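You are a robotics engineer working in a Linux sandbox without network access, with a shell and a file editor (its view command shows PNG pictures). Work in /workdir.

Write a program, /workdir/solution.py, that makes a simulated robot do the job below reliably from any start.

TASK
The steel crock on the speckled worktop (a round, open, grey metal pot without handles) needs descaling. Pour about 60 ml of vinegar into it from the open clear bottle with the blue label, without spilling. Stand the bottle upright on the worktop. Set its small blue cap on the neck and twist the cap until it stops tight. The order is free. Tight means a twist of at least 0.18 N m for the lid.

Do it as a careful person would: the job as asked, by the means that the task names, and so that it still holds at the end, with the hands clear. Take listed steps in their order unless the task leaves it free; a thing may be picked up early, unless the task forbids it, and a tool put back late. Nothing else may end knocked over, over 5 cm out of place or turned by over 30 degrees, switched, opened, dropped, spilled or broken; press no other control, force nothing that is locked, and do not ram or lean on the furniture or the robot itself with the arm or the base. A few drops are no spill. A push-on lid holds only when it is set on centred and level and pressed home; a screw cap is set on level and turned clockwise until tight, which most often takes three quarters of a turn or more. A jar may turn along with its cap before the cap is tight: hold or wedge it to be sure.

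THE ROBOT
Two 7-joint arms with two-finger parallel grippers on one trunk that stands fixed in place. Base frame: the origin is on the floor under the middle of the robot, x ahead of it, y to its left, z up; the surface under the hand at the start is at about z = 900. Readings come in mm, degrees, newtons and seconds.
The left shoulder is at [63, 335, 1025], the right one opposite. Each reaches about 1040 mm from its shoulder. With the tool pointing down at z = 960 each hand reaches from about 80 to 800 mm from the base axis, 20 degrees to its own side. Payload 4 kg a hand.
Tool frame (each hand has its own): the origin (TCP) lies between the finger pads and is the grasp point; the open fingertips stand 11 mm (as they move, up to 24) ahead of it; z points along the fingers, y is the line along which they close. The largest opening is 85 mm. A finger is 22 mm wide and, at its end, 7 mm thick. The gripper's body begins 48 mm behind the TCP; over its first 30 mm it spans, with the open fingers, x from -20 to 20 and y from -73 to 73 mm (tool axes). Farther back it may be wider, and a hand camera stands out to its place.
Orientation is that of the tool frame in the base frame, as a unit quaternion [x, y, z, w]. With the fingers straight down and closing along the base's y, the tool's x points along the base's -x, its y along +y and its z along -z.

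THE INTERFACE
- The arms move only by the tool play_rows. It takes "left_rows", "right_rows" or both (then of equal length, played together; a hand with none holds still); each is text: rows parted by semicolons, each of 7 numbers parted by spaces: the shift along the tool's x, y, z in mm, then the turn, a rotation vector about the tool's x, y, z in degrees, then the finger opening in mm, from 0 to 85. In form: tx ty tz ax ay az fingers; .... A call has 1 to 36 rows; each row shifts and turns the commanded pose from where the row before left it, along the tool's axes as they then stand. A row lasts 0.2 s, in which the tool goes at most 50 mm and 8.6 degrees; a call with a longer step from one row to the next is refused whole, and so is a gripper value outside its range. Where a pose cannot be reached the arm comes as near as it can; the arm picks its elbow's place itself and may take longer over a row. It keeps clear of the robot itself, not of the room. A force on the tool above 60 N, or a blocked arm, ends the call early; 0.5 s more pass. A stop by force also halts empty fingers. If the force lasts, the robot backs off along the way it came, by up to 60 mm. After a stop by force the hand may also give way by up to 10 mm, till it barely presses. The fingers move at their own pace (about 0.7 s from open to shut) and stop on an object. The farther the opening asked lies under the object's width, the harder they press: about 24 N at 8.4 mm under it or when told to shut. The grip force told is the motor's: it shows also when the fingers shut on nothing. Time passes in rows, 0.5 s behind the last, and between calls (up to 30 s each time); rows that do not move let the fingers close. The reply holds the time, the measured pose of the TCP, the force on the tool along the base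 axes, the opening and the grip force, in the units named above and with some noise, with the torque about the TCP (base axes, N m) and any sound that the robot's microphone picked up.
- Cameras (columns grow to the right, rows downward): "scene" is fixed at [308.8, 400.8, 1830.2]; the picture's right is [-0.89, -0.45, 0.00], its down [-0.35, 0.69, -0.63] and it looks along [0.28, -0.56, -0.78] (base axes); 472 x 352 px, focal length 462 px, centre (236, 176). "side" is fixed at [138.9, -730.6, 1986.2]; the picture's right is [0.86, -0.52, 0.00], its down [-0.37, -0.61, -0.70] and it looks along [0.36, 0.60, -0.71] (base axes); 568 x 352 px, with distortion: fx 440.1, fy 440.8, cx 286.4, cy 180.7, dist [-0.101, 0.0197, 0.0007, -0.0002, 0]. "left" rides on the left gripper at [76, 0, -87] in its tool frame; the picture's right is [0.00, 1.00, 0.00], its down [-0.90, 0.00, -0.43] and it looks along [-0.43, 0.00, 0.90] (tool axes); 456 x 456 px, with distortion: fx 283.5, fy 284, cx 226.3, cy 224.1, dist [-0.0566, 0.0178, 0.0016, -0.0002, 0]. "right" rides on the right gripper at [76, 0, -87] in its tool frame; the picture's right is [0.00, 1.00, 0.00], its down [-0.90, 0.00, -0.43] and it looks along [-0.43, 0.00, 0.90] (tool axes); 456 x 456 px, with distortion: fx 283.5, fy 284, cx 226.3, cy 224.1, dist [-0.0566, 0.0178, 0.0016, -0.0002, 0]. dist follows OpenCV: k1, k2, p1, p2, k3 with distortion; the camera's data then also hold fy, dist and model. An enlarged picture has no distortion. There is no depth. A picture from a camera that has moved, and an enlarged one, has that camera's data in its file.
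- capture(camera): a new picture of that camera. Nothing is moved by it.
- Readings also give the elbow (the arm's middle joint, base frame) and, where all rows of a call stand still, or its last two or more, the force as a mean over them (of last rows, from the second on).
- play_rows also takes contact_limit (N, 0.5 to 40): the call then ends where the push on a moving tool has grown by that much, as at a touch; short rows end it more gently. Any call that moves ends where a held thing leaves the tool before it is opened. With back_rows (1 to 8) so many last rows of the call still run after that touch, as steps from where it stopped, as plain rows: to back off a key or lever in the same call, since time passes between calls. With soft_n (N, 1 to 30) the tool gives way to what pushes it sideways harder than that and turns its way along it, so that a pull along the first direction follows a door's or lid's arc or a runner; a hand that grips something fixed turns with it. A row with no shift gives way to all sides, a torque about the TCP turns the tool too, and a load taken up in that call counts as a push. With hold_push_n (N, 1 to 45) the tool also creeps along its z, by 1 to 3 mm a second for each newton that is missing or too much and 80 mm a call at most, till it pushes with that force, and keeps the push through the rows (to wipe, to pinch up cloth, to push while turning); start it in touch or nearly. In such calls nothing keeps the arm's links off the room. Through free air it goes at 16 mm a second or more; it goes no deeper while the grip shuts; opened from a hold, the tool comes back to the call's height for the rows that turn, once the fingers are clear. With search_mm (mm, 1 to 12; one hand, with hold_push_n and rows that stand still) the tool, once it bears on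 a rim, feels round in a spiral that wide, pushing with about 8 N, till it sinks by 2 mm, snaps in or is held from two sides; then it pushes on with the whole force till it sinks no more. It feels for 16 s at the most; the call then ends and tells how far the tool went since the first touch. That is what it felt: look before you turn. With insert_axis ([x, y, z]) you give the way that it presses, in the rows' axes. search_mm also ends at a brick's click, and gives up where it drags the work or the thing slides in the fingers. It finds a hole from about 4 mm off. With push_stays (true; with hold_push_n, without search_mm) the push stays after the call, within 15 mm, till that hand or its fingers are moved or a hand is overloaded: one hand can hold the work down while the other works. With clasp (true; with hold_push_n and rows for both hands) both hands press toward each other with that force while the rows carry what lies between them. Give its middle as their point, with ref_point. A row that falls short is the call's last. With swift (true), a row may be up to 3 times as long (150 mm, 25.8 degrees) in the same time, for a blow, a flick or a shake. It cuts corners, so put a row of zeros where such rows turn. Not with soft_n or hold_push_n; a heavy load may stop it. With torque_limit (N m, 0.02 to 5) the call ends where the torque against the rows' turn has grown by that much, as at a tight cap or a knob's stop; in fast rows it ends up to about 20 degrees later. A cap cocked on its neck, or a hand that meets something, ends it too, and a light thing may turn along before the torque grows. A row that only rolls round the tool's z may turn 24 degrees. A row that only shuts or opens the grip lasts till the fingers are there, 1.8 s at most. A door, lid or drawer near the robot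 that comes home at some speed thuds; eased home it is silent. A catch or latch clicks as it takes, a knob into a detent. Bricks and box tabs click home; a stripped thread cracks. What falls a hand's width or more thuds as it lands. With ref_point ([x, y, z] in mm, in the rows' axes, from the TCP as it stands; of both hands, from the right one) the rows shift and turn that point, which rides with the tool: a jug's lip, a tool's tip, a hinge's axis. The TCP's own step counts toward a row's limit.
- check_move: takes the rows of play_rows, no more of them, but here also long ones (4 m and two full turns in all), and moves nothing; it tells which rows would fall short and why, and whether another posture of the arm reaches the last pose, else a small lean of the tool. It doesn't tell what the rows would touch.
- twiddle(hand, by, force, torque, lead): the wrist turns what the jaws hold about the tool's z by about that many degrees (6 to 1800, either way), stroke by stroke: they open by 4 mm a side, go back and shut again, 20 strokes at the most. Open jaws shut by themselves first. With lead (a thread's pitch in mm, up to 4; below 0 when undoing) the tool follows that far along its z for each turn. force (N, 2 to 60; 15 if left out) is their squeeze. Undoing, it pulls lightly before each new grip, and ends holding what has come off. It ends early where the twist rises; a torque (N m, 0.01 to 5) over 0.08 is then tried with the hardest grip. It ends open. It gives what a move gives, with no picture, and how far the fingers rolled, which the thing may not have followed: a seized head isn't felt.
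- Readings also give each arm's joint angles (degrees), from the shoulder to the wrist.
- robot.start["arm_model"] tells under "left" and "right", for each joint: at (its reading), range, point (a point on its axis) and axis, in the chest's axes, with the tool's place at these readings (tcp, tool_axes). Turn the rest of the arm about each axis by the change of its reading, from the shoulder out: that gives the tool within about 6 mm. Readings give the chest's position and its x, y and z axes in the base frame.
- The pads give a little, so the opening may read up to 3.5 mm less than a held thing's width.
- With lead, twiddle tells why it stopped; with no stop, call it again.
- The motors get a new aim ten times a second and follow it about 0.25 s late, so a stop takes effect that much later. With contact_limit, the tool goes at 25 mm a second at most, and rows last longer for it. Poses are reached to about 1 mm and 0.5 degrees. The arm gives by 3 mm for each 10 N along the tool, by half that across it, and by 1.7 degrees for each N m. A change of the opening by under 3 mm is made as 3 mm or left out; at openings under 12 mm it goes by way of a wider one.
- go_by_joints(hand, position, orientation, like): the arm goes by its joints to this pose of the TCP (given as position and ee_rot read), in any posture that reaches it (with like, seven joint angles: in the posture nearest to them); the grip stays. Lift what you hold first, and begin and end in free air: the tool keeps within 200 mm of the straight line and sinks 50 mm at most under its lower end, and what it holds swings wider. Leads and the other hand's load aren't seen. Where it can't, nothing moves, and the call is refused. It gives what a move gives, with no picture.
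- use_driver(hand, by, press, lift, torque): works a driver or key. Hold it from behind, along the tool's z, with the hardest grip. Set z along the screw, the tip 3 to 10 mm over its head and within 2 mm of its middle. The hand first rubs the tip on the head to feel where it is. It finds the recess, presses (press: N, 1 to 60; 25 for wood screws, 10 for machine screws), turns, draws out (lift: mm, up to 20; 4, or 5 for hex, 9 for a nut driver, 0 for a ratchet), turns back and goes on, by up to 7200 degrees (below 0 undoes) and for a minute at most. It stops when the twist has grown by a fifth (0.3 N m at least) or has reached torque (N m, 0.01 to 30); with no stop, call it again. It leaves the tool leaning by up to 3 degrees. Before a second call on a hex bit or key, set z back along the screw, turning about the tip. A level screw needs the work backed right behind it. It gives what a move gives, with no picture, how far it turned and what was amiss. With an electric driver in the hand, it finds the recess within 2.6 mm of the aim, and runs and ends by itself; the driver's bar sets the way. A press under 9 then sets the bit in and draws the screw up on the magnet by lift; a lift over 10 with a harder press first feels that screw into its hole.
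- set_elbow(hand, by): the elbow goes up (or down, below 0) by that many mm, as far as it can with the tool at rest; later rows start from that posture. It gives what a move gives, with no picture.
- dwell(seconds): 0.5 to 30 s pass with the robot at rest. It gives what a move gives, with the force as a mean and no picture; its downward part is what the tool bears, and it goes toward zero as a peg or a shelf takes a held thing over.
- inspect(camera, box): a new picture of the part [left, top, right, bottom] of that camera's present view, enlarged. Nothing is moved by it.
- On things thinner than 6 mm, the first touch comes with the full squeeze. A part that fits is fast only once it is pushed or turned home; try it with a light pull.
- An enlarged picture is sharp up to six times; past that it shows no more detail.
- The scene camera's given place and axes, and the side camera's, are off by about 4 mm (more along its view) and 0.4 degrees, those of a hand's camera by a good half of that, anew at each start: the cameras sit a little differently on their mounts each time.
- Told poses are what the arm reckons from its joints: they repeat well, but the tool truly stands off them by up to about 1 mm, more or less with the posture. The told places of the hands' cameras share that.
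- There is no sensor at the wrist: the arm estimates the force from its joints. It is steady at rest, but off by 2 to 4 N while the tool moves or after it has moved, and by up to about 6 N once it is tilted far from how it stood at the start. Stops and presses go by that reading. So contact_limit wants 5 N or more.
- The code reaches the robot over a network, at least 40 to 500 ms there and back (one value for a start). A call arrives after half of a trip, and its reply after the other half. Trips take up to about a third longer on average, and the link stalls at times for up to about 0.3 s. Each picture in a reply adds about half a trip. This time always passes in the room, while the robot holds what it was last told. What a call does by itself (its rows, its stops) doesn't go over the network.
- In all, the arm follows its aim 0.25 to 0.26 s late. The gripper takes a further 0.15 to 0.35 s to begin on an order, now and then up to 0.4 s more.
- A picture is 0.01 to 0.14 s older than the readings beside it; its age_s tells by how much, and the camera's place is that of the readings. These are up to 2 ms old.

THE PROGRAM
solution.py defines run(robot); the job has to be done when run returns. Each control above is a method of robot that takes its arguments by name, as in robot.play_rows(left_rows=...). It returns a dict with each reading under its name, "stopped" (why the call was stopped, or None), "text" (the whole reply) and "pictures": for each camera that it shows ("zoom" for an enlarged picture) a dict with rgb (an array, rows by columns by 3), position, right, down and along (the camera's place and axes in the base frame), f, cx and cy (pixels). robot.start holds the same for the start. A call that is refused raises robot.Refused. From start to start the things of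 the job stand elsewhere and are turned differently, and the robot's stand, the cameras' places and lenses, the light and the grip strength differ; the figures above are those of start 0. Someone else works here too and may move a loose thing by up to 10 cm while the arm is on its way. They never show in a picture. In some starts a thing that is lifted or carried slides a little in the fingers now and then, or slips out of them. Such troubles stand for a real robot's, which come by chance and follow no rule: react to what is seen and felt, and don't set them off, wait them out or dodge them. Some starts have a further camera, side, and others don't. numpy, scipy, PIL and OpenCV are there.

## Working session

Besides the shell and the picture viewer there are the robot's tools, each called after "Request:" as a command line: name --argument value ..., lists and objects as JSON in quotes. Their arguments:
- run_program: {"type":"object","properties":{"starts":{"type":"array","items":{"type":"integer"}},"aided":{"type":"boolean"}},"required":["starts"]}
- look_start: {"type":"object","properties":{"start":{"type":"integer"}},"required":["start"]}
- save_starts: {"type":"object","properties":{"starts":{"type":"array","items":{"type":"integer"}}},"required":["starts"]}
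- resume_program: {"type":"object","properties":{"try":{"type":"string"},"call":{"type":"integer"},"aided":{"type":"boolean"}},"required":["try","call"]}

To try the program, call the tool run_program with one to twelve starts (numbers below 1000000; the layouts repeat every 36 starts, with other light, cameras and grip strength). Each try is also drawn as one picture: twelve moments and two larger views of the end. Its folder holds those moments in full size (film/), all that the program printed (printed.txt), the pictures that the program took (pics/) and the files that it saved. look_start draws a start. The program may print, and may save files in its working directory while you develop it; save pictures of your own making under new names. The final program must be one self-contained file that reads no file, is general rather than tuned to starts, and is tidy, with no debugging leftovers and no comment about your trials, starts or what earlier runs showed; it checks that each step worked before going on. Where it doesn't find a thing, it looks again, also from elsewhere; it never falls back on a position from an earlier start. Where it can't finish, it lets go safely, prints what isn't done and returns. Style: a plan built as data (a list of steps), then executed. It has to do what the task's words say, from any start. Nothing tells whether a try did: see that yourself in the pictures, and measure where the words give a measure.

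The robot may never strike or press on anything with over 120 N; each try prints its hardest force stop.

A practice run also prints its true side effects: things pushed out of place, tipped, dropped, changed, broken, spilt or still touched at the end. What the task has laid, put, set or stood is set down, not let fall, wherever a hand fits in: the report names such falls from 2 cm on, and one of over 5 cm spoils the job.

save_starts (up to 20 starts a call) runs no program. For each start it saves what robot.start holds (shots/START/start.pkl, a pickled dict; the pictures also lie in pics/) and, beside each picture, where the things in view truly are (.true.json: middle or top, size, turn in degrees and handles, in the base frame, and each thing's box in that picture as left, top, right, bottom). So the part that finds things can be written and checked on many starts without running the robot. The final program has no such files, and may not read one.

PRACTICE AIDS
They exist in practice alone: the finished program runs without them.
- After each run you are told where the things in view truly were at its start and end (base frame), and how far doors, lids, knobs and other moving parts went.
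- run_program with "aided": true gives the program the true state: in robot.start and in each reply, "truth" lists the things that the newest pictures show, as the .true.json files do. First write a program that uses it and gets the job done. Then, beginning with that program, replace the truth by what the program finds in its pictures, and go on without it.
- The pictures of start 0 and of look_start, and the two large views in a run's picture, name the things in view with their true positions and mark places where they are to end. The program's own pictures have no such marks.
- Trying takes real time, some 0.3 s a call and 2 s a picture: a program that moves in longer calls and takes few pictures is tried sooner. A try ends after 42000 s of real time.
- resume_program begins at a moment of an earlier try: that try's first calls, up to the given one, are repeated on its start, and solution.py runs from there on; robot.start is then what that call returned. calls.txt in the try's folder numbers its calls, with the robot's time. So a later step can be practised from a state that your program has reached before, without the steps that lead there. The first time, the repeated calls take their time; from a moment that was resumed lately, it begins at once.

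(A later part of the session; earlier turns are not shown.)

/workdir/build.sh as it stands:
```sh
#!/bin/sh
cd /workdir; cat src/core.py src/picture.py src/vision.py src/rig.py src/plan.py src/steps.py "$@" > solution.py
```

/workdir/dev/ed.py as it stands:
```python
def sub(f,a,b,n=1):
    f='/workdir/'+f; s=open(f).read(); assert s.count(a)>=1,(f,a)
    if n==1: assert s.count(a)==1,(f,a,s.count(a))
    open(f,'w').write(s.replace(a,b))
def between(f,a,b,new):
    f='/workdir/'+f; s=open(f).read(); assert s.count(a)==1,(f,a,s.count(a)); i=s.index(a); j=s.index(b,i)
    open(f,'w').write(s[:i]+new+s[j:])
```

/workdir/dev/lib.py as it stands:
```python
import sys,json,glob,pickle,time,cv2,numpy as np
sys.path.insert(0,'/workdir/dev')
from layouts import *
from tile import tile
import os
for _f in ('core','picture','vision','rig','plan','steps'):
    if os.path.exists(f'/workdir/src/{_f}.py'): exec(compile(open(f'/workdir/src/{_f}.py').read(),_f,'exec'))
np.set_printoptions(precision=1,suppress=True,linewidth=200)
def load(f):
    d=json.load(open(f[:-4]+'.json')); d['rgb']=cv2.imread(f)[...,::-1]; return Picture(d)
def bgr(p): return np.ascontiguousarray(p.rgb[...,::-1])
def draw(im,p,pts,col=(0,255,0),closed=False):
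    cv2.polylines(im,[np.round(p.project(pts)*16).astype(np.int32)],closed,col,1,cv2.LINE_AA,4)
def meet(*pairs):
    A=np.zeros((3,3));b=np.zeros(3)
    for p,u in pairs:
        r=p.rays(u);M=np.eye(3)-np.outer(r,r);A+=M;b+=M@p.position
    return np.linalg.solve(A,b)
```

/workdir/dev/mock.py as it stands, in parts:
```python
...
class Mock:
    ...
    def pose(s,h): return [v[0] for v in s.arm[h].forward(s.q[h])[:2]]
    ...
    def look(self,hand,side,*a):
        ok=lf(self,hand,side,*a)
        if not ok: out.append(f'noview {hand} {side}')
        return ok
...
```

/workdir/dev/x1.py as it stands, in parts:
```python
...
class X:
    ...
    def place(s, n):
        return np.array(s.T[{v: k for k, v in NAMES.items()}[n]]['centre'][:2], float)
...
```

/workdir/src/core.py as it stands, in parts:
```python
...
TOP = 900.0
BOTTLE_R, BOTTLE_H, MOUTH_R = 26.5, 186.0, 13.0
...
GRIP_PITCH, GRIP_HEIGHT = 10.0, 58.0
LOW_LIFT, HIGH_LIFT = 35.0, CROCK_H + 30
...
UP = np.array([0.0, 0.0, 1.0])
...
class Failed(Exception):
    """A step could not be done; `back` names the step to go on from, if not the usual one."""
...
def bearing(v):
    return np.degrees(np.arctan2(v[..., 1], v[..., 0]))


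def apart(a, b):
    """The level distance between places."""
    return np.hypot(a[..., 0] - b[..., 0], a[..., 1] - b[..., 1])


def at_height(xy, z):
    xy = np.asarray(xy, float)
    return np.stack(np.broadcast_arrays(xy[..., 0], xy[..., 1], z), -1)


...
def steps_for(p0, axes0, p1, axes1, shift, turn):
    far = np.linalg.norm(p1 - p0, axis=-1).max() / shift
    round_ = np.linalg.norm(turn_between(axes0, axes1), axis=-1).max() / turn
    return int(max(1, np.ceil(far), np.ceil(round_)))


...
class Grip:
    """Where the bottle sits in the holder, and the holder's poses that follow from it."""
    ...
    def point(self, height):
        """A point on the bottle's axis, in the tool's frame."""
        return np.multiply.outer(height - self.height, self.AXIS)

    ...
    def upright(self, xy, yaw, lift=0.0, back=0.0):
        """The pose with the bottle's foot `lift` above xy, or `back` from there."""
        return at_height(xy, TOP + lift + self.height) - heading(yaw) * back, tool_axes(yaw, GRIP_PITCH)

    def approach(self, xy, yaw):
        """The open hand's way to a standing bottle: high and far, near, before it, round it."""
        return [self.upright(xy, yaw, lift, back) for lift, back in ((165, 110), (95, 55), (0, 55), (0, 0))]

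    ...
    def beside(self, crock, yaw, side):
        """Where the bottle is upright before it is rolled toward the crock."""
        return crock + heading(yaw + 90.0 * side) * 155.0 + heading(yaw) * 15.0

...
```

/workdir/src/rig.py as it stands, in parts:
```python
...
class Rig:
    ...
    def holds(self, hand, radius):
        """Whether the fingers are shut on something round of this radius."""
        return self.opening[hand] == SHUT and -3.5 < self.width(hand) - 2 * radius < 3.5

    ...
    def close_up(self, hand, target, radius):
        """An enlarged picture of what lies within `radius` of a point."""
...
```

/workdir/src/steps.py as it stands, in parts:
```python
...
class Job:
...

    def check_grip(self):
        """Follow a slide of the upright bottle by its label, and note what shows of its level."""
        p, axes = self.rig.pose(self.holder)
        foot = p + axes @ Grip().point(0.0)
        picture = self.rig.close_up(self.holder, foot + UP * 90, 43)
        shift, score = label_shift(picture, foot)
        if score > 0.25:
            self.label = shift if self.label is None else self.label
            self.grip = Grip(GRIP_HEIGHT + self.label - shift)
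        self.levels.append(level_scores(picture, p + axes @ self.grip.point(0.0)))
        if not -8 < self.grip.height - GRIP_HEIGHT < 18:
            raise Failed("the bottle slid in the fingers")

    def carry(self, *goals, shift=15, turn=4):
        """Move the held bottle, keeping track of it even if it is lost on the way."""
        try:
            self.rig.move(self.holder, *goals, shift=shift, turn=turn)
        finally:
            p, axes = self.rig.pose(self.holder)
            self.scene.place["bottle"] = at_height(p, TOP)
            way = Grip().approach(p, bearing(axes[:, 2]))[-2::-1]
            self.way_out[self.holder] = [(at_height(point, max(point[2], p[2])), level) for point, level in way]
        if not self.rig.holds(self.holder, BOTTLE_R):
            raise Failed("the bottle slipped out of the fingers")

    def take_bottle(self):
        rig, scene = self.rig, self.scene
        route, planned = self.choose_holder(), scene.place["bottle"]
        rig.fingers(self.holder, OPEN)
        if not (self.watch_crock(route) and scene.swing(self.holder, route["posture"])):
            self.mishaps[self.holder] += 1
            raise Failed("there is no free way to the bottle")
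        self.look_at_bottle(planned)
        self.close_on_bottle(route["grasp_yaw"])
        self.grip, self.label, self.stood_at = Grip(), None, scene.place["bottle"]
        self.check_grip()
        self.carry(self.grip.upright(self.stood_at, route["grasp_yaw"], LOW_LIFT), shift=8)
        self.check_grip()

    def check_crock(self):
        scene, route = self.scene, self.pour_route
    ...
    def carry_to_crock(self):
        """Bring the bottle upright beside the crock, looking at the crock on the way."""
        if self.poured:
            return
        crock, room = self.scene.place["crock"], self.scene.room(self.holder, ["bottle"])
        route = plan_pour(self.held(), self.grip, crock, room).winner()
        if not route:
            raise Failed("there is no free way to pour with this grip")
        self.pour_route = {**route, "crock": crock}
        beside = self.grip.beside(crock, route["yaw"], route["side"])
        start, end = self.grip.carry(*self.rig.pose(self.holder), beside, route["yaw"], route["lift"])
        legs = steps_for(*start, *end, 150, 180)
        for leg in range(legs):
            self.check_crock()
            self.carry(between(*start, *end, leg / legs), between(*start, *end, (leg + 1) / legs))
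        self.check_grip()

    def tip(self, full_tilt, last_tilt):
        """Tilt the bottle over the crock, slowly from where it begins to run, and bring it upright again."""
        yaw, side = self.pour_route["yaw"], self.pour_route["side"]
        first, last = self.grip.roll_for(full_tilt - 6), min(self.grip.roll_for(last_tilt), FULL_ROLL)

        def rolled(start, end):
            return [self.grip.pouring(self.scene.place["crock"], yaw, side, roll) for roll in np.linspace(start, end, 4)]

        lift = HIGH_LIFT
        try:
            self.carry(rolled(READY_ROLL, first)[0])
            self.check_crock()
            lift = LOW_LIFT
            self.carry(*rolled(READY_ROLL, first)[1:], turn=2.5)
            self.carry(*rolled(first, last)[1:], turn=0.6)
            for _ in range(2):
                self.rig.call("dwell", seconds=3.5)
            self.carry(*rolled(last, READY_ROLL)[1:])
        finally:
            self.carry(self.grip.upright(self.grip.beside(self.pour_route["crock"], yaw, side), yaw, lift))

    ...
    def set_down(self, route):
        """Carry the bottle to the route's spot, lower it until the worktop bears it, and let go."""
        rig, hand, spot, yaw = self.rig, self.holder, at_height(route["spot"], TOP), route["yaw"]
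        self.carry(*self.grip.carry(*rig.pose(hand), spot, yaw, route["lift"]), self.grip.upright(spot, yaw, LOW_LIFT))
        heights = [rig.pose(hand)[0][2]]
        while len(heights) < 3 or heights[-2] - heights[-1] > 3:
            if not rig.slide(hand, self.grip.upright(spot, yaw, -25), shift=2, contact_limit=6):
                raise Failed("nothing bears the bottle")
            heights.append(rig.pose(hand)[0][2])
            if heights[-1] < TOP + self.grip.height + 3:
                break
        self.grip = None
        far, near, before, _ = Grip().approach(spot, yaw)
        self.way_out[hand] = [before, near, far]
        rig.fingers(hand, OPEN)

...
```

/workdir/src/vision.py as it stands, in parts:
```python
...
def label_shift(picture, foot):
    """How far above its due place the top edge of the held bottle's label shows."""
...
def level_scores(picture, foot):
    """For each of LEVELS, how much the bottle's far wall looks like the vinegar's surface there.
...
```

```bash
cd /workdir; ls runs/019_start3369 runs/019_start3105; cat runs/019_start3369/diag.txt | cut -c1-200 | head -80; cat dev/slips2.py; cat dev/showlog.py
```

```text
runs/019_start3105:
calls.txt
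diag.txt
film.png
log.pkl
printed.txt
solution.py

runs/019_start3369:
calls.txt
diag.txt
film.png
log.pkl
printed.txt
solution.py
0 == find the things t 0.0 real 0
2 guesses bottle ['0.90']
2 sight left bottle True [ 0.  -3.5]
3 guesses crock ['0.46']
4 guesses crock ['0.05']
4 sight left crock False 
4 sight left cap False 
6 guesses crock ['0.35']
7 guesses crock ['0.16']
7 sight right crock False 
8 guesses cap ['0.99']
8 sight right cap True [nan nan]
13 guesses crock ['0.19']
14 guesses crock ['0.25']
14 sight right crock False 
18 guesses crock ['0.97']
18 sight left crock True [ 0.5 -4. ]
27 __init__ 332.0 168.0 [[795.0, -610.0, 119.0, 95.0], [465.0, -430.0, 72.0, 95.0], [850.0, -715.0, 64.0, 95.0]] true [630.0, -618.0, 900.0] [473.0, -409.0, 944.0]
27 == take the bottle t 38.9 real 129
27 choose_holder left safe 0.73 -105.0 -45.0 -1.0 35.0
37 guesses bottle ['0.80']
37 sight left bottle True [-0.5 -4.2]
39 guesses bottle ['0.79']
39 sight left bottle True [-0.5 -4.2]
42 label_shift -4.0 0.72 true [ 0.1  2.9 -0.2]
42 level_scores 39.5 0.72
44 label_shift -4.0 0.71 true [ 0.4  3.  -0.2]
44 level_scores 39.5 0.75
44 == carry the bottle to the crock t 75.9 real 230
45 guesses crock ['0.93']
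45 sight right crock True [-3. -6.]
48 guesses crock ['0.93']
48 sight right crock True [-3. -6.]
51 guesses crock ['0.93']
51 sight right crock True [-3. -6.]
54 label_shift -20.0 0.43 true [  1.5   1.7 -36.2]
54 level_scores 110.0 0.16
54 == choose a place for the bottle t 87.8 real 282
55 guesses cap ['0.96']
55 sight right cap True [-1.5 -3. ]
55 == pour 60 ml into the crock t 87.8 real 289
55 find_surface 39.5 0.49 ml 63
58 guesses crock ['0.79']
58 sight right crock True [-4.5 -5.5]
65 label_shift -23.5 0.45 true [  1.   -0.6 -39.1]
65 level_scores 71.0 0.14
65 FAILED the bottle slid in the fingers
65 == find the things t 116.7 real 687
67 stop: stopped in row 13 (left hand): the force on the tool changed by as much as was asked; the 
68 stop: stopped in row 4 (left hand): the force on the tool changed by as much as was asked; the c
69 set_down [ 706.1 -137.3    0. ] 0.0 35.0 tcp [ 706.1 -137.3  992.6]
71 == take the bottle t 132.7 real 741
71 choose_holder left safe 1.50 0.0 None None None
76 guesses bottle ['0.22']
78 guesses bottle ['0.23']
79 guesses bottle ['0.26']
79 sight left bottle False [-64.  -15.2]
79 FAILED the bottle is not where it was
79 == find the things t 139.8 real 764
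86 guesses bottle ['0.27']
87 guesses bottle ['0.24']
87 sight left bottle False [-64.  -15.2]
90 guesses bottle ['0.26']
91 guesses bottle ['0.27']
91 sight right bottle False [-64.  -15.2]
95 guesses bottle ['0.29']
96 guesses bottle ['0.24']
96 sight left bottle False [-64.  -15.2]
99 guesses bottle ['0.28']
100 guesses bottle ['0.26']
100 sight right bottle False [-64.  -15.2]
104 guesses bottle ['0.26']
105 guesses bottle ['0.25']
105 sight left bottle False [-64.  -15.2]
110 guesses bottle ['0.27']
111 guesses bottle ['0.26']
111 sight right bottle False [-64.  -15.2]
111 FAILED the bottle is not to be seen
111 == find the things t 186.3 real 895
114 guesses bottle ['0.21']
import sys,glob; sys.path.insert(0,'/workdir/dev')
from lib import *
for r in sorted(sum((glob.glob('/workdir/runs/'+a+'*') for a in sys.argv[1:]),[])):
    try: L=pickle.load(open(r+'/log.pkl','rb'))
    except Exception: continue
    if not isinstance(L,list): continue
    last={}; v0=None; out=[]; since={}
    for i,e in enumerate(L):
        n,k,v=e[:3]
        if not isinstance(v,dict): continue
        T={t['name']:t for t in v.get('truth') or []}
        if 'left_position' in v: v0=v
        if v0 is None: continue
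        for h in SIDE:
            p=np.array(v0[h+'_position']); A=Rotation.from_quat(v0[h+'_ee_rot']).as_matrix(); w=v0[h+'_width']
            for name,lo,hi in (('condiment bottle',45,55),('lid',25,34)):
                if name not in T: continue
                d=A.T@(T[name]['centre']-p); held=lo<w<hi and v0[h+'_grasp_force']>5 and np.linalg.norm(d)<70
                gone=(h,name) in last and h+'_rows' in k and float(k[h+'_rows'].split()[-1])==0 and not held
                if (h,name) in last and (gone or held and np.linalg.norm(d-last[h,name][0])>4.5):
                    d0,p0=last[h,name]; roll=np.degrees(np.arcsin(A[2,1]))
                    out.append(f"  {i+1} +{v0['t']-since[h,name]:.0f}s {name[:3]} {'OUT' if gone else '   '} {A@(d-d0)} tilt {T[name]['tilt']} z {p0[2]:.0f}>{p[2]:.0f} moved {apart(p,p0):.0f} roll {roll:.0f} w {w} Fz {v0[h+'_ft_force'][2]} {'stop' if v.get('stopped') else ''}")
                if held:
                    if (h,name) not in last: since[h,name]=v0['t']
                    last[h,name]=d,p
                else: last.pop((h,name),None)
    if out: print(r.split('/')[-1]); print('\n'.join(out))
import pickle,sys
L=pickle.load(open(sys.argv[1]+'/log.pkl','rb')); h=sys.argv[2]
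known={'stopped','text','t','truth','chest position','chest axes'}
for i,(n,k,r) in enumerate(L):
    if n in('capture','inspect') and len(sys.argv)<4: continue
    ex={a:b for a,b in r.items() if a not in known and not a.startswith(('left_','right_')) and 'joints allow' not in a}
    b=[(t['centre'],t['tilt']) for t in r.get('truth',[]) if 'bottle' in t['name']]
    print(i+1,n[:5],r.get('t'),r.get(h+'_position'),r.get(h+'_mean force',r.get(h+'_ft_force')),r.get(h+'_moment'),r.get(h+'_width'),b,r['stopped'] or '',ex or '')
```

```bash
cd /workdir; cat runs/019_start3105/diag.txt | cut -c1-200 | sed -n 25,140p
```

```text
42 label_shift -0.5 0.71 true [-0.4  2.4 -0.6]
42 level_scores 37.0 0.65
42 == choose a place for the bottle t 71.7 real 239
43 guesses cap ['0.54']
45 guesses cap ['0.54']
46 guesses cap ['0.05']
46 sight right cap True [-0.5 -0.8]
46 == pour 60 ml into the crock t 71.7 real 254
46 find_surface 37.0 0.57 ml 58
48 guesses crock ['0.95']
48 sight right crock True [0. 1.]
55 label_shift -1.0 0.73 true [ 1.3  2.  -0.3]
55 level_scores 36.5 0.60
55 == stand the bottle on the worktop t 102.3 real 352
57 stop: stopped in row 21 (left hand): the force on the tool changed by as much as was asked; the 
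58 set_down [ 477. -230.    0.] -75.0 35.0 tcp [ 477.3 -230.2  959. ]
58 == steady the bottle t 110.4 real 378
61 guesses bottle ['0.77']
61 sight left bottle True [ 1.8 -2.8]
64 == take the cap t 119.4 real 404
69 guesses cap ['0.60']
71 guesses cap ['0.60']
71 sight right cap True [-1.2 -3.5]
73 guesses cap ['0.95']
73 sight right cap True [ 3.5 -1.2]
77 fit cap [ 4.5 -0.8  0. ] 0.88
79 stop: stopped in row 11 (right hand): the held thing left the tool; the commanded pose is now th
79 FAILED stopped in row 11 (right hand): the held thing left the tool; the commanded pose is now the measured one
79 == take the cap t 145.4 real 507
84 guesses cap ['0.05']
86 guesses cap ['0.54']
86 sight right cap False [124.5  31.8]
86 FAILED the cap is not where it was
86 == take the cap t 152.2 real 535
91 guesses cap ['0.27']
92 guesses cap ['0.24']
92 sight right cap False [124.5  31.8]
94 sight right cap False [124.5  31.8]
98 guesses cap ['0.17']
99 guesses cap ['0.16']
99 sight right cap False [124.5  31.8]
99 FAILED the cap is not to be seen
99 == find the things t 171.7 real 610
106 guesses cap ['0.74']
106 sight left cap True [-2.2 -5. ]
106 == take the bottle t 186.3 real 646
106 choose_holder left safe 1.50 -15.0 None None None
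114 guesses bottle ['0.83']
114 sight left bottle True [ 2.8 -0.2]
116 guesses bottle ['0.79']
116 sight left bottle True [2.8 0.5]
119 label_shift 1.0 0.61 true [-0.8  1.7  0.2]
119 level_scores 40.5 0.81
121 label_shift 0.5 0.69 true [-1.5  2.2 -0. ]
121 level_scores 41.0 0.70
121 == carry the bottle to the crock t 217.2 real 721
121 == choose a place for the bottle t 217.2 real 721
122 guesses cap ['0.51']
124 guesses cap ['0.51']
125 guesses cap ['0.51']
125 sight right cap True [-2.2 -5. ]
125 == pour 60 ml into the crock t 217.2 real 732
125 == stand the bottle on the worktop t 217.2 real 732
127 stop: stopped in row 21 (left hand): the force on the tool changed by as much as was asked; the 
128 set_down [ 482.8 -226.5    0. ] -15.0 35.0 tcp [ 483.9 -227.2  958. ]
128 == steady the bottle t 230.2 real 767
131 guesses bottle ['0.79']
131 sight left bottle True [3.8 0.2]
133 == take the cap t 238.3 real 791
136 guesses cap ['0.53']
138 guesses cap ['0.54']
139 guesses cap ['0.53']
139 sight right cap True [-2.2 -5. ]
141 guesses cap ['0.55']
143 guesses cap ['0.55']
143 sight right cap True [-2.2 -5. ]
146 FAILED the cap is not in the fingers
146 == take the cap t 252.1 real 843
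153 guesses cap ['0.56']
155 guesses cap ['0.53']
156 guesses cap ['0.23']
156 sight right cap True [ -0.2 -12. ]
158 guesses cap ['0.69']
158 sight right cap True [-2.  -2.8]
162 fit cap [-4.8 -3.8 -7. ] 0.78
165 {'yaw': np.float64(0.0), 'pitch': np.float64(90.0), 'neck_yaw': np.float64(-30.0), 'safe': np.float64(1.5)}
165 == set the cap on the neck t 282.5 real 948
167 fit cap [-3.9 -0.1 -6.1] 0.82
167 cap_in_hand [ 468.1 -220.6 1120.9] off [2.  1.5 0. ] true off [5.9 1.6 6.1]
168 fit bottle [-0.7 -2.   0. ] 0.80
170 since touch [0.2, 0.0, -0.2]
171 fit cap [-4.9 -0.4 -7.1] 0.80
171 cap_in_hand [ 483.9 -225.2 1085.9] off [1.2 0.8 0. ] true off [6.1 1.2 7.1]
171 FAILED the cap did not sink onto the neck
171 == take the cap t 305.8 real 1038
171 {'yaw': np.float64(0.0), 'pitch': np.float64(90.0), 'neck_yaw': np.float64(-30.0), 'safe': np.float64(1.5)}
171 == set the cap on the neck t 305.8 real 1038
174 fit cap [-4.   0.3 -6.8] 0.80
174 cap_in_hand [ 469.3 -220.4 1121.2] off [1.8 1.8 0. ] true off [5.7 1.4 6.8]
175 fit bottle [ 1.1 -2.2  0. ] 0.77
177 since touch [0.0, -0.9, 0.0]
178 fit cap [-4.8 -0.9 -6.8] 0.80
178 cap_in_hand [ 487.7 -225.4 1086.2] off [0.5 0.5 0. ] true off [5.3 1.4 6.8]
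178 FAILED the cap did not sink onto the neck
178 == take the cap t 328.6 real 1126
178 {'yaw': np.float64(0.0), 'pitch': np.float64(90.0), 'neck_yaw': np.float64(-30.0), 'safe': np.float64(1.5)}
178 == set the cap on the neck t 328.6 real 1126
181 fit cap [-4.1  0.4 -6.4] 0.81
181 cap_in_hand [ 468.9 -219.1 1121.6] off [2.  1.5 0. ] true off [6.1 1.1 6.4]
182 fit bottle [ 0.6 -2.   0. ] 0.78
184 since touch [0.7, 0.2, 0.1]
185 fit cap [-4.8 -0.7 -7. ] 0.78
185 cap_in_hand [ 485.4 -225.5 1086. ] off [0.8 0.8 0. ] true off [5.6 1.5 7. ]
185 FAILED the cap did not sink onto the neck
185 == take the cap t 351.3 real 1213
185 {'yaw': np.float64(0.0), 'pitch': np.float64(90.0), 'neck_yaw': np.float64(-30.0), 'safe': np.float64(1.5)}
```

```bash
cd /workdir; python3 dev/showlog.py runs/019_start3369 left 2>&1 | sed -n 22,52p | cut -c1-260; python3 dev/slips2.py 014 015 016 017 018 019 2>&1 | cut -c1-150 | head -150
```

```text
014_start11284
  17 +13s con     [-4.5 -2.4 -0.4] tilt 82 z 993>1048 moved 17 roll 78 w 50.4 Fz -3.5 
  25 +44s con     [-6.1 -4.6  4.1] tilt 121 z 1090>1089 moved 2 roll 54 w 50.4 Fz -2.1 
014_start35976
  16 +8s con     [ 13.5   0.6 -25.3] tilt 0 z 993>983 moved 73 roll -0 w 51.2 Fz 24.0 
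  18 +10s con     [-1.2  0.4  4.3] tilt 1 z 983>981 moved 0 roll -0 w 51.2 Fz -3.3 stop
014_start396
  39 +70s con     [ 0.3 20.1 -0.7] tilt 26 z 958>958 moved 1 roll -0 w 50.8 Fz -0.2 stop
014_start90037
  26 +41s con     [-3.3 -4.6  3.5] tilt 122 z 1089>1089 moved 1 roll 54 w 50.3 Fz -2.5 
015_start1124
  30 +18s con     [-0.4  1.9 -8.3] tilt 3 z 993>993 moved 235 roll 0 w 50.4 Fz -5.8 
015_start1473
  31 +23s con     [-0.5  2.6 -9.7] tilt 5 z 993>993 moved 392 roll -0 w 50.5 Fz -2.6 
015_start1510
  28 +9s con     [ -6.7 -10.1  -6.7] tilt 59 z 993>1023 moved 17 roll 58 w 50.5 Fz -2.6 
017_start2314
  39 +3s con     [ -3.    0.8 -33. ] tilt 3 z 958>992 moved 2 roll 0 w 51.5 Fz -2.6 
  57 +3s con     [ -1.5   0.1 -32.9] tilt 0 z 958>994 moved 2 roll 0 w 50.4 Fz -6.2 
  74 +3s con     [  1.3   0.2 -35.2] tilt 0 z 957>994 moved 2 roll 0 w 50.4 Fz -6.3 
017_start2355
  86 +67s con     [-0.3  1.1 -4.6] tilt 1 z 995>995 moved 294 roll 0 w 50.4 Fz -3.4 
017_start2435
  44 +2s con     [ -0.4   0.4 -20. ] tilt 0 z 958>992 moved 0 roll -0 w 51.6 Fz -3.5 
  90 +49s con     [-0.2  0.  -4.7] tilt 2 z 995>1002 moved 286 roll 0 w 50.4 Fz -3.6 
  110 +2s lid OUT [ 13.9  21.9 -43.9] tilt 0 z 927>971 moved 2 roll 0 w 0.0 Fz 1.1 stop
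018_start2713
  48 +12s con     [-4.  -3.1 -3. ] tilt 59 z 992>1023 moved 16 roll 59 w 50.5 Fz -2.4 
  51 +22s con     [ 3.6 -5.7 -0.1] tilt 99 z 1050>1080 moved 9 roll 75 w 50.5 Fz -3.6 
  96 +2s con     [  0.4   0.  -19. ] tilt 0 z 958>992 moved 1 roll 0 w 50.5 Fz -1.7 
  98 +7s con     [ -3.1   2.1 -34.9] tilt 1 z 992>1012 moved 1 roll -0 w 46.0 Fz 3.0 
019_start3030
  37 +2s con     [ -0.3  -0.6 -28.7] tilt 1 z 959>992 moved 1 roll 0 w 52.0 Fz -4.5 
019_start3105
  79 +5s lid OUT [ -26.8   25.  -147. ] tilt 90 z 970>1078 moved 104 roll -0 w 0.0 Fz -0.3 stop
019_start3256
  80 +4s lid OUT [  71.1    7.1 -136. ] tilt 0 z 970>1060 moved 88 roll -0 w 0.0 Fz 0.2 stop
019_start3369
  46 +5s con     [  0.9   2.1 -35. ] tilt 8 z 993>995 moved 119 roll 0 w 52.7 Fz 3.5 
```

```bash
cd /workdir; python3 - <<'E'
import pickle,numpy as np
L=pickle.load(open('runs/019_start3369/log.pkl','rb'))
for i,e in enumerate(L[38:72],39):
    n,k,r=e[:3]
    b=[(t['centre'],t['tilt']) for t in r.get('truth',[]) if 'bottle' in t['name']]
    print(i,n[:5],r.get('t'),r.get('left_position'),r.get('left_ft_force'),r.get('left_moment'),r.get('left_width'),r.get('left_grasp_force'),b,(r.get('stopped') or '')[:50], {a:v for a,v in r.items() if 'sound' in a or 'heard' in a})
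E
```

```text
39 inspe None None None None None None [([355.0, -64.0, 993.0], 0)]  {}
40 play_ 71.8 [355.6, -67.6, 958.3] [0.1, -2.2, -0.9] [-0.23, -0.04, 0.37] 85.1 0.1 [([355.0, -64.0, 993.0], 0)]  {}
41 play_ 73.9 [355.7, -67.8, 958.2] [1.7, -1.8, 0.0] [-0.12, -0.03, 0.15] 52.0 40.7 [([356.0, -65.0, 993.0], 0)]  {}
42 inspe None None None None None None [([356.0, -65.0, 993.0], 0)]  {}
43 play_ 75.9 [354.2, -68.0, 993.2] [0.6, 0.0, -4.9] [-0.23, -0.1, 0.35] 52.0 41.5 [([355.0, -65.0, 1028.0], 0)]  {}
44 inspe None None None None None None [([355.0, -65.0, 1028.0], 0)]  {}
45 inspe None None None None None None [([355.0, -65.0, 1028.0], 0)]  {}
46 play_ 79.2 [471.0, -92.2, 995.2] [0.4, -1.8, 3.5] [-0.38, 0.0, 0.41] 52.7 42.2 [([472.0, -87.0, 995.0], 8)]  {}
47 play_ 80.1 [471.1, -92.0, 995.1] [-0.1, -1.3, 5.3] [-0.37, 0.14, 0.33] 52.7 41.5 [([472.0, -87.0, 995.0], 8)]  {}
48 inspe None None None None None None [([472.0, -87.0, 995.0], 8)]  {}
49 play_ 83.1 [590.0, -115.7, 995.1] [0.3, 1.3, 8.8] [-0.29, 0.14, 0.13] 52.7 42.1 [([589.0, -111.0, 995.0], 8)]  {}
50 play_ 84.0 [590.9, -115.4, 995.2] [0.6, -0.4, 10.1] [-0.32, 0.1, 0.26] 52.7 41.9 [([590.0, -111.0, 995.0], 9)]  {}
51 inspe None None None None None None [([590.0, -111.0, 995.0], 9)]  {}
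52 play_ 87.0 [706.8, -137.5, 989.4] [1.2, -3.1, 5.7] [-0.07, 0.4, 0.62] 52.7 41.8 [([707.0, -136.0, 988.0], 35)]  {}
53 play_ 87.8 [708.0, -137.8, 989.2] [0.2, -1.8, 2.9] [-0.12, 0.33, 0.56] 52.7 41.7 [([709.0, -136.0, 988.0], 36)]  {}
54 inspe None None None None None None [([709.0, -136.0, 988.0], 36)]  {}
55 inspe None None None None None None [([709.0, -136.0, 988.0], 36)]  {}
56 play_ 96.8 [724.6, -116.0, 1027.5] [3.4, -0.8, -4.8] [-0.33, -0.15, 0.32] 52.7 41.6 [([724.0, -116.0, 1025.0], 77)]  {}
57 play_ 97.7 [724.8, -116.9, 1031.1] [4.3, -0.9, -4.0] [-0.13, 0.05, 0.21] 52.7 41.9 [([724.0, -117.0, 1029.0], 77)]  {}
58 inspe None None None None None None [([724.0, -117.0, 1029.0], 77)]  {}
59 play_ 99.5 [722.7, -116.9, 1035.3] [2.2, 0.2, -4.5] [-0.14, 0.06, 0.24] 52.7 41.7 [([722.0, -117.0, 1033.0], 83)]  {}
60 play_ 102.6 [725.4, -119.2, 1040.3] [0.6, -2.1, -4.2] [-0.2, 0.03, 0.62] 52.7 41.9 [([724.0, -120.0, 1038.0], 89)]  {}
61 dwell 106.8 [725.3, -119.2, 1040.1] [0.2, -2.1, -4.3] [-0.21, 0.02, 0.66] 52.7 41.8 [([724.0, -120.0, 1038.0], 89)]  {}
62 dwell 110.9 [725.4, -119.2, 1040.1] [0.3, -2.1, -4.4] [-0.23, 0.01, 0.65] 52.4 41.7 [([724.0, -120.0, 1038.0], 89)]  {}
63 play_ 112.8 [722.6, -116.0, 1030.8] [3.5, 0.3, -4.5] [-0.34, -0.08, 0.19] 52.4 41.5 [([721.0, -116.0, 1028.0], 77)]  {}
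64 play_ 116.7 [706.1, -137.3, 1009.1] [3.1, 0.1, -3.7] [-0.09, -0.06, 0.29] 51.7 39.0 [([707.0, -137.0, 1005.0], 34)]  {}
65 inspe None None None None None None [([707.0, -138.0, 1005.0], 34)]  {}
66 play_ 121.7 [706.0, -138.2, 1012.1] [4.6, 0.2, -5.1] [0.19, -0.14, 0.26] 51.7 39.1 [([706.0, -137.0, 1008.0], 33)]  {}
67 play_ 125.1 [706.0, -137.5, 992.6] [5.2, -1.8, -2.2] [0.03, -0.05, 0.58] 51.7 39.1 [([706.0, -137.0, 989.0], 34)] stopped in row 13 (left hand): the force on the to {}
68 play_ 126.7 [706.1, -137.3, 992.5] [4.2, -1.0, -3.2] [-0.02, -0.22, 0.45] 51.7 39.8 [([706.0, -137.0, 989.0], 34)] stopped in row 4 (left hand): the force on the too {}
69 play_ 128.1 [706.1, -137.3, 992.6] [3.5, -1.2, -1.8] [-0.02, -0.2, 0.43] 84.8 0.1 [([770.0, -123.0, 926.0], 90)]  {}
70 play_ 129.0 [706.0, -137.3, 992.4] [3.5, -1.4, -2.0] [-0.01, -0.23, 0.47] 84.8 0.0 [([770.0, -123.0, 926.0], 90)]  {}
71 play_ 132.7 [596.3, -137.2, 1123.9] [4.5, -0.4, 0.3] [0.02, 0.14, 0.2] 84.8 0.2 [([770.0, -123.0, 926.0], 90)]  {}
72 play_ 133.8 [596.2, -137.5, 1123.6] [4.2, -0.6, -0.4] [0.01, 0.04, 0.26] 84.8 0.0 [([770.0, -123.0, 926.0], 90)]  {}
```

View /workdir/runs/019_start3369/film.png

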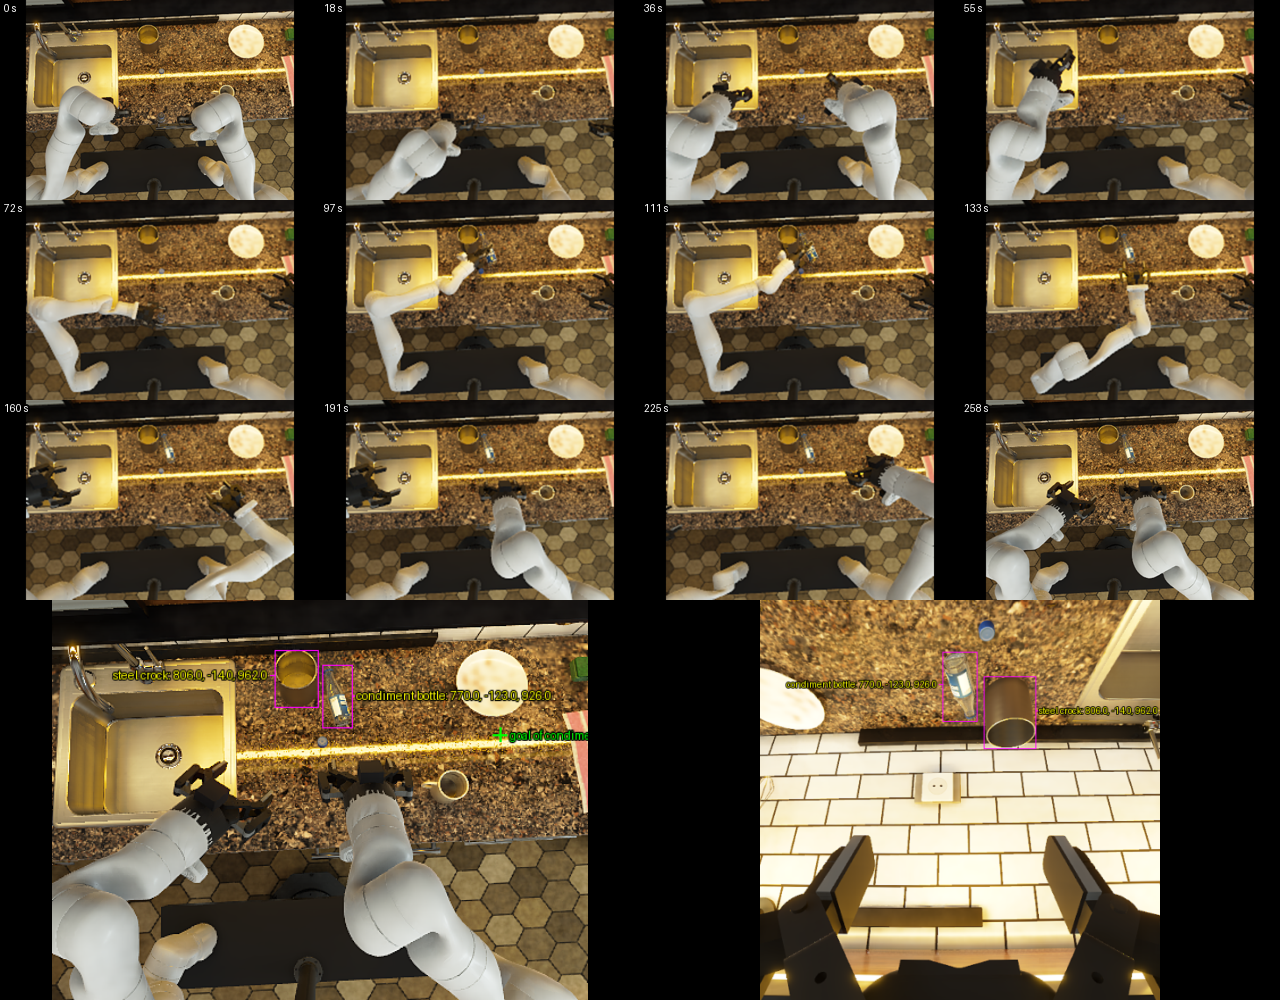

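```bash
cd /workdir; cp -r src bak/src_ctx5; cd dev; python3 - <<'E'
from ed import *
between('src/steps.py','    def check_grip(self):','    def take_bottle(self):','''    def check_grip(self):
        """Follow a slide of the upright bottle by its label, and note what shows of its level."""
        p, axes = self.rig.pose(self.holder)
        foot = p + axes @ Grip().point(0.0)
        picture = self.rig.close_up(self.holder, foot + UP * 90, 43)
        shift, score = label_shift(picture, foot)
        if score > 0.25:
            self.label = shift if self.label is None else self.label
            self.grip = Grip(GRIP_HEIGHT + self.label - shift)
        if not -8 < self.grip.height - GRIP_HEIGHT < 15:
            raise Failed("the bottle slid in the fingers")
        self.levels.append(level_scores(picture, p + axes @ self.grip.point(0.0)))

    def carry(self, *goals, shift=15, turn=4, **options):
        """Move the held bottle, keeping track of it even if it is lost on the way; gives why it was stopped."""
        try:
            stopped = (self.rig.slide if options else self.rig.move)(self.holder, *goals, shift=shift, turn=turn, **options)
        finally:
            p, axes = self.rig.pose(self.holder)
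            self.scene.place["bottle"] = at_height(p, TOP)
            way = Grip().approach(p, bearing(axes[:, 2]))[-2::-1]
            self.way_out[self.holder] = [(at_height(point, max(point[2], p[2])), level) for point, level in way]
        if not self.rig.holds(self.holder, BOTTLE_R):
            raise Failed("the bottle slipped out of the fingers")
        return stopped

    def carry_over(self, spot, yaw, lift, look=lambda: None):
        """Carry the upright bottle to over a spot in short legs, each of which ends if the bottle touches."""
        touches = 0
        for _ in range(12):
            p, axes = self.rig.pose(self.holder)
            if apart(p, spot) < 6 and abs(bearing(axes[:, 2]) - yaw) < 8:
                return
            look()
            start, end = self.grip.carry(p, axes, spot, yaw, lift)
            goal = between(*start, *end, 1 / steps_for(*start, *end, 150, 180))
            touches = touches + 1 if self.carry(start, goal, contact_limit=7) else 0
            self.check_grip()
            if touches > 1:
                break
        raise Failed("something holds the bottle back")

''')
between('src/steps.py','''        beside = self.grip.beside(crock, route["yaw"], route["side"])''','    def tip(','''        self.carry_over(self.grip.beside(crock, route["yaw"], route["side"]), route["yaw"], route["lift"], self.check_crock)

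''')
sub('src/steps.py','''        self.carry(*self.grip.carry(*rig.pose(hand), spot, yaw, route["lift"]), self.grip.upright(spot, yaw, LOW_LIFT))
''','''        self.carry_over(spot, yaw, route["lift"])
''')
E
cd ..; grep -n "def set_down" -A 18 src/steps.py; cat dev/mock.py; cat dev/pk.py; cat dev/ps.py; cat dev/lib.py
```

```text
310:    def set_down(self, route):
311-        """Carry the bottle to the route's spot, lower it until the worktop bears it, and let go."""
312-        rig, hand, spot, yaw = self.rig, self.holder, at_height(route["spot"], TOP), route["yaw"]
313-        self.carry_over(spot, yaw, route["lift"])
314-        heights = [rig.pose(hand)[0][2]]
315-        while len(heights) < 3 or heights[-2] - heights[-1] > 3:
316-            if not rig.slide(hand, self.grip.upright(spot, yaw, -25), shift=2, contact_limit=6):
317-                raise Failed("nothing bears the bottle")
318-            heights.append(rig.pose(hand)[0][2])
319-            if heights[-1] < TOP + self.grip.height + 3:
320-                break
321-        self.grip = None
322-        far, near, before, _ = Grip().approach(spot, yaw)
323-        self.way_out[hand] = [before, near, far]
324-        rig.fingers(hand, OPEN)
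325-
326-    def put_bottle_down(self):
327-        """Stand the bottle on the nearest bare place."""
328-        here = self.scene.place["bottle"]
import os; os.environ['OMP_NUM_THREADS']='1'; os.environ['OPENBLAS_NUM_THREADS']='1'
import lib
from lib import *
class Mock:
    class Refused(Exception): pass
    def __init__(s,n,jig=0):
        s.start=start(n); s.L=L=layout(n); s.arm={h:Arm(s.start,h) for h in SIDE}
        s.q={h:np.array(s.start[h+'_joint angles']) for h in SIDE}; s.w={h:85. for h in SIDE}
        s.T={k:at_height(L[k],TOP) for k in SIZE}; s.held={}; s.turned=0; s.calls=0; s.slack=99; s.hops=0; s.short=0; s.sat=False
        if jig:
            rng=np.random.default_rng(n+1000*jig)
            for k in SIZE:
                for _ in range(100):
                    t=s.T[k]+heading(rng.uniform(0,360))*rng.uniform(30,100)
                    if L['front']+SIZE[k][0]+5<t[0]<L['front']+560-SIZE[k][0] and t[1]<L['sink']+30-SIZE[k][0] and all(apart(t,s.T[o])>SIZE[k][0]+SIZE[o][0]+45 for o in SIZE if o!=k) and (L['mug'] is None or apart(t,L['mug'])>130) and apart(t,L['plate'])>180: s.T[k]=t; break
        s.T0=dict(s.T)
    def pose(s,h): return [v[0] for v in s.arm[h].forward(s.q[h])[:2]]
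    def reply(s,stopped=None):
        s.calls+=1; r={'stopped':stopped}
        for h in SIDE:
            p,A=s.pose(h); r.update({h+'_position':p,h+'_ee_rot':Rotation.from_matrix(A).as_quat(),h+'_width':s.w[h],h+'_joint angles':s.q[h]})
        return r
    def dwell(s,seconds): return s.reply()
    def capture(s,camera): return {'pictures':{camera:s.start['pictures'][camera]}}
    def inspect(s,camera,box): return {'pictures':{'zoom':s.start['pictures'][camera]}}
    def go_by_joints(s,hand,position,orientation,like): s.q[hand]=np.array(like); s.hops+=1; return s.reply()
    def play_rows(s,contact_limit=None,search_mm=None,torque_limit=None,hold_push_n=None,insert_axis=None,**k):
        (h,rows),=k.items(); h=h[:-5]; rows=[np.array(r.split(),float) for r in rows.split(';')]; p,A=s.pose(h)
        if search_mm: rows=[np.r_[np.array(insert_axis)*21,0,0,0,0]]; s.sat=True
        for r in rows:
            assert np.linalg.norm(r[:3])<50 and (np.linalg.norm(r[3:6])<8.6),r
            if torque_limit:
                if s.turned>270: return s.reply('torque')
                s.turned+=r[5]
            p=p+A@r[:3]; A=A@Rotation.from_rotvec(r[3:6],degrees=True).as_matrix()
            q,miss=s.arm[h].follow(s.q[h][None],p[None],A[None],4); s.q[h]=np.clip(q[0],s.arm[h].low,s.arm[h].high); s.slack=min(s.slack,s.arm[h].slack(q)[0]); s.short=max(s.short,miss[0])
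            if h in s.held:
                n,loc=s.held[h]; s.T[n]=p+A@loc
                if r[6]>0: del s.held[h]
                if contact_limit and s.T[n][2]<TOP: return s.reply('force')
            if r[6]==0 and h not in s.held:
                s.w[h]=0
                for n,z in (('bottle',58),('cap',25)):
                    if np.linalg.norm(s.T[n]+UP*z-p)<15: s.held[h]=(n,A.T@(s.T[n]-p)); s.w[h]=SIZE[n][0]*2
            elif r[6]>0: s.w[h]=r[6]
        return s.reply()
def trial(n,jig=0,verbose=False):
    m=Mock(n,jig); L=m.L; out=[]
    class W:
        front,sink=L['front'],L['sink']; clutter=[(*L['plate'],115,95)]+([(*L['mug'],80,95)] if L['mug'] is not None else [])
        def __init__(s,p): pass
        def room_at(s,xy):
            xy=np.array(xy); d=[xy[:,0]-s.front,s.sink-xy[:,1]]+[apart(xy,np.array(c))-c[2]+25 for c in s.clutter]+[apart(xy,m.T0[k])-SIZE[k][0]-10 for k in SIZE]
            return np.min(d,0)
    def sight(self,hand,name,picture=None): self.place[name]=at_height(m.T[name],TOP); self.missing.discard(name); return True
    lib.Worktop=W; Scene.sight=sight; lib.label_shift=lambda p,f:(0.,1.); lib.level_scores=lambda p,f:(LEVELS==41)*0.2; lib.find_surface=lambda s:(41,9)
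    lib.fit=lambda p,name,foot,reach,step,score=None:(m.T[name].copy(),1.)
    lib.print=lambda *a:out.append(' '.join(map(str,a)))
    win=Routes.winner
    def winner(self):
        w=win(self)
        if w: info.append(w)
        return w
    info=[]; Routes.winner=winner; jobs=[]; init=Job.__init__
    def ini(self,r): init(self,r); jobs.append(self)
    Job.__init__=ini; lf=Scene.look_from
    def look(self,hand,side,*a):
        ok=lf(self,hand,side,*a)
        if not ok: out.append(f'noview {hand} {side}')
        return ok
    Scene.look_from=look
    t=time.time()
    try: run(m)
    finally: Routes.winner=win; Job.__init__=init; Scene.look_from=lf
    j=jobs[0]; c=j.cap_route; pour=[w for w in info if 'side' in w and 'grasp_yaw' not in w]
    print(n,jig,j.holder[0],'pour',[('%.2f'%w['safe'],int(w['lift'])) for w in pour],'spot',m.T['bottle'][:2].round(),c and 'cap %.2f pitch %d'%(c['safe'],c['pitch']),'slack %.0f short %.1f calls %d hops %d %.0fs'%(m.slack,m.short,m.calls,m.hops,time.time()-t),out,flush=True)
if __name__=='__main__':
    jig=int(sys.argv[1])
    for n in map(int,sys.argv[2:]): trial(n,jig)
from lib import *
_arms={h:Arm(start(0),h) for h in SIDE}
def balls_of(now,arms=_arms):
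    out=[]
    for h in SIDE:
        c,r=arms[h].balls(np.array(now[h+'_joint angles']),now[h+'_width']); out.append((c[0],r))
    return out
def pk(run):
    out=[]
    for d in pickle.load(open(f'/workdir/{run}/pics.pkl','rb')):
        p=Picture.__new__(Picture); p.__dict__.update(d['pic']); p.balls=balls_of(d['now']); d['p']=p; out.append(d)
    return out
def shots(s):
    st=start(s); arms={h:Arm(st,h) for h in SIDE}
    return {c:Picture(d,balls_of(st,arms)) for c,d in st['pictures'].items()}
RUNS=sorted(os.path.dirname(f)[9:] for f in glob.glob('/workdir/runs/015_*/pics.pkl'))
def sheet(ims,out,cols,size=None,labels=None):
    size=size or 456
    ims=[cv2.resize(i,(size,int(size*i.shape[0]/i.shape[1])),interpolation=cv2.INTER_AREA if size<i.shape[1] else cv2.INTER_CUBIC) for i in ims]
    H=max(i.shape[0] for i in ims); rows=-(-len(ims)//cols)
    S=np.zeros((rows*H,cols*size,3),np.uint8)
    for k,i in enumerate(ims):
        if i.ndim==2: i=np.dstack([i]*3)
        i=i.copy()
        if labels: cv2.putText(i,str(labels[k]),(4,14),0,0.45,(0,0,255),1,cv2.LINE_AA)
        S[k//cols*H:k//cols*H+i.shape[0],k%cols*size:(k%cols+1)*size]=i
    cv2.imwrite(out,S)
def g8(a,lo=0,hi=1): return np.clip((np.nan_to_num(a)-lo)/(hi-lo)*255,0,255).astype(np.uint8)
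def circle(c,r,n=90): return c+heading(np.linspace(0,360,n))*r
if __name__=='__main__':
    tags=sys.argv[4:]; ims=[];lab=[]
    for r in RUNS:
        for d in pk(r):
            if d['tag'] in tags: ims.append(bgr(d['p'])); lab.append(f"{r[14:]} {d['tag']} {d['cam']}")
    sheet(ims,sys.argv[1],int(sys.argv[2]),int(sys.argv[3]),lab); print(len(ims))
import sys,glob,pickle; sys.path.insert(0,'/workdir/dev')
from tile import tile
def folder(r): return sorted(glob.glob(f'/workdir/runs/*start{r}' if '_' not in str(r) else f'/workdir/runs/{r}'))[-1]
def files(r):
    d=folder(r); L=pickle.load(open(d+'/log.pkl','rb'))
    fs=[f for f in sorted(glob.glob(d+'/pics/*.png')) if '/000_' not in f]
    ix=[i+1 for i,e in enumerate(L) if e[0] in('capture','inspect')]
    return dict(zip(ix,fs)),L
if __name__=='__main__':
  fs=[];lab=[]
  for a in sys.argv[4:]:
    r,cs=a.split(':'); F,_=files(r)
    for c in cs.split(','): fs.append(F[int(c)]); lab.append(f'{r} {c}')
  tile(fs,sys.argv[1],int(sys.argv[2]),int(sys.argv[3]),lab)
import sys,json,glob,pickle,time,cv2,numpy as np
sys.path.insert(0,'/workdir/dev')
from layouts import *
from tile import tile
import os
for _f in ('core','picture','vision','rig','plan','steps'):
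    if os.path.exists(f'/workdir/src/{_f}.py'): exec(compile(open(f'/workdir/src/{_f}.py').read(),_f,'exec'))
np.set_printoptions(precision=1,suppress=True,linewidth=200)
def load(f):
    d=json.load(open(f[:-4]+'.json')); d['rgb']=cv2.imread(f)[...,::-1]; return Picture(d)
def bgr(p): return np.ascontiguousarray(p.rgb[...,::-1])
def draw(im,p,pts,col=(0,255,0),closed=False):
    cv2.polylines(im,[np.round(p.project(pts)*16).astype(np.int32)],closed,col,1,cv2.LINE_AA,4)
def meet(*pairs):
    A=np.zeros((3,3));b=np.zeros(3)
    for p,u in pairs:
        r=p.rays(u);M=np.eye(3)-np.outer(r,r);A+=M;b+=M@p.position
    return np.linalg.solve(A,b)
```

```bash
cd /workdir; python3 - <<'E'
import pickle,numpy as np
L=pickle.load(open('runs/019_start3105/log.pkl','rb'))
for i in (77,78,79,80,84,106,146,158):
    r=L[i-1][2]
    print(i,L[i-1][0],[t for t in r.get('truth',[]) if t['name']=='lid'], r.get('text','')[-300:].replace('\n',' | ') if i==79 else '')
E
```

```text
77 inspect [{'name': 'lid', 'centre': [631.0, 18.0, 909.0], 'size': [32.0, 32.0, 18.0], 'yaw': -90.0, 'tilt': 0, 'foot_top_z': [900.0, 918.0]}] 
78 play_rows [{'name': 'lid', 'centre': [625.0, 15.0, 954.0], 'size': [32.0, 32.0, 18.0], 'yaw': -90.0, 'tilt': 1, 'foot_top_z': [945.0, 963.0]}] 
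79 play_rows [{'name': 'lid', 'centre': [509.0, -13.0, 916.0], 'size': [32.0, 32.0, 18.0], 'yaw': -107.0, 'tilt': 90, 'foot_top_z': [894.0, 938.0]}] 4.9] | right joints allow a turn about the tool's z of: [190.0, -190.0] | chest position: [-0.2, 0.0, 1024.8] | chest axes: [[1.0, 0.0001, 0.0001], [-0.0001, 1.0, 0.0], [-0.0001, 0.0, 1.0]] | heard: thud | stopped in row 11 (right hand): the held thing left the tool; the commanded pose is now the measured one
80 play_rows [{'name': 'lid', 'centre': [509.0, -13.0, 916.0], 'size': [32.0, 32.0, 18.0], 'yaw': -107.0, 'tilt': 90, 'foot_top_z': [894.0, 938.0]}] 
84 inspect [{'name': 'lid', 'centre': [509.0, -13.0, 916.0], 'size': [32.0, 32.0, 18.0], 'yaw': -107.0, 'tilt': 90, 'foot_top_z': [894.0, 938.0]}] 
106 inspect [{'name': 'lid', 'centre': [509.0, -13.0, 916.0], 'size': [32.0, 32.0, 18.0], 'yaw': -107.0, 'tilt': 90, 'foot_top_z': [894.0, 938.0]}] 
146 play_rows [{'name': 'lid', 'centre': [507.0, -11.0, 916.0], 'size': [32.0, 32.0, 18.0], 'yaw': -90.0, 'tilt': 90, 'foot_top_z': [894.0, 938.0]}] 
158 inspect [{'name': 'lid', 'centre': [507.0, -6.0, 916.0], 'size': [32.0, 32.0, 18.0], 'yaw': -90.0, 'tilt': 90, 'foot_top_z': [896.0, 936.0]}] 
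```

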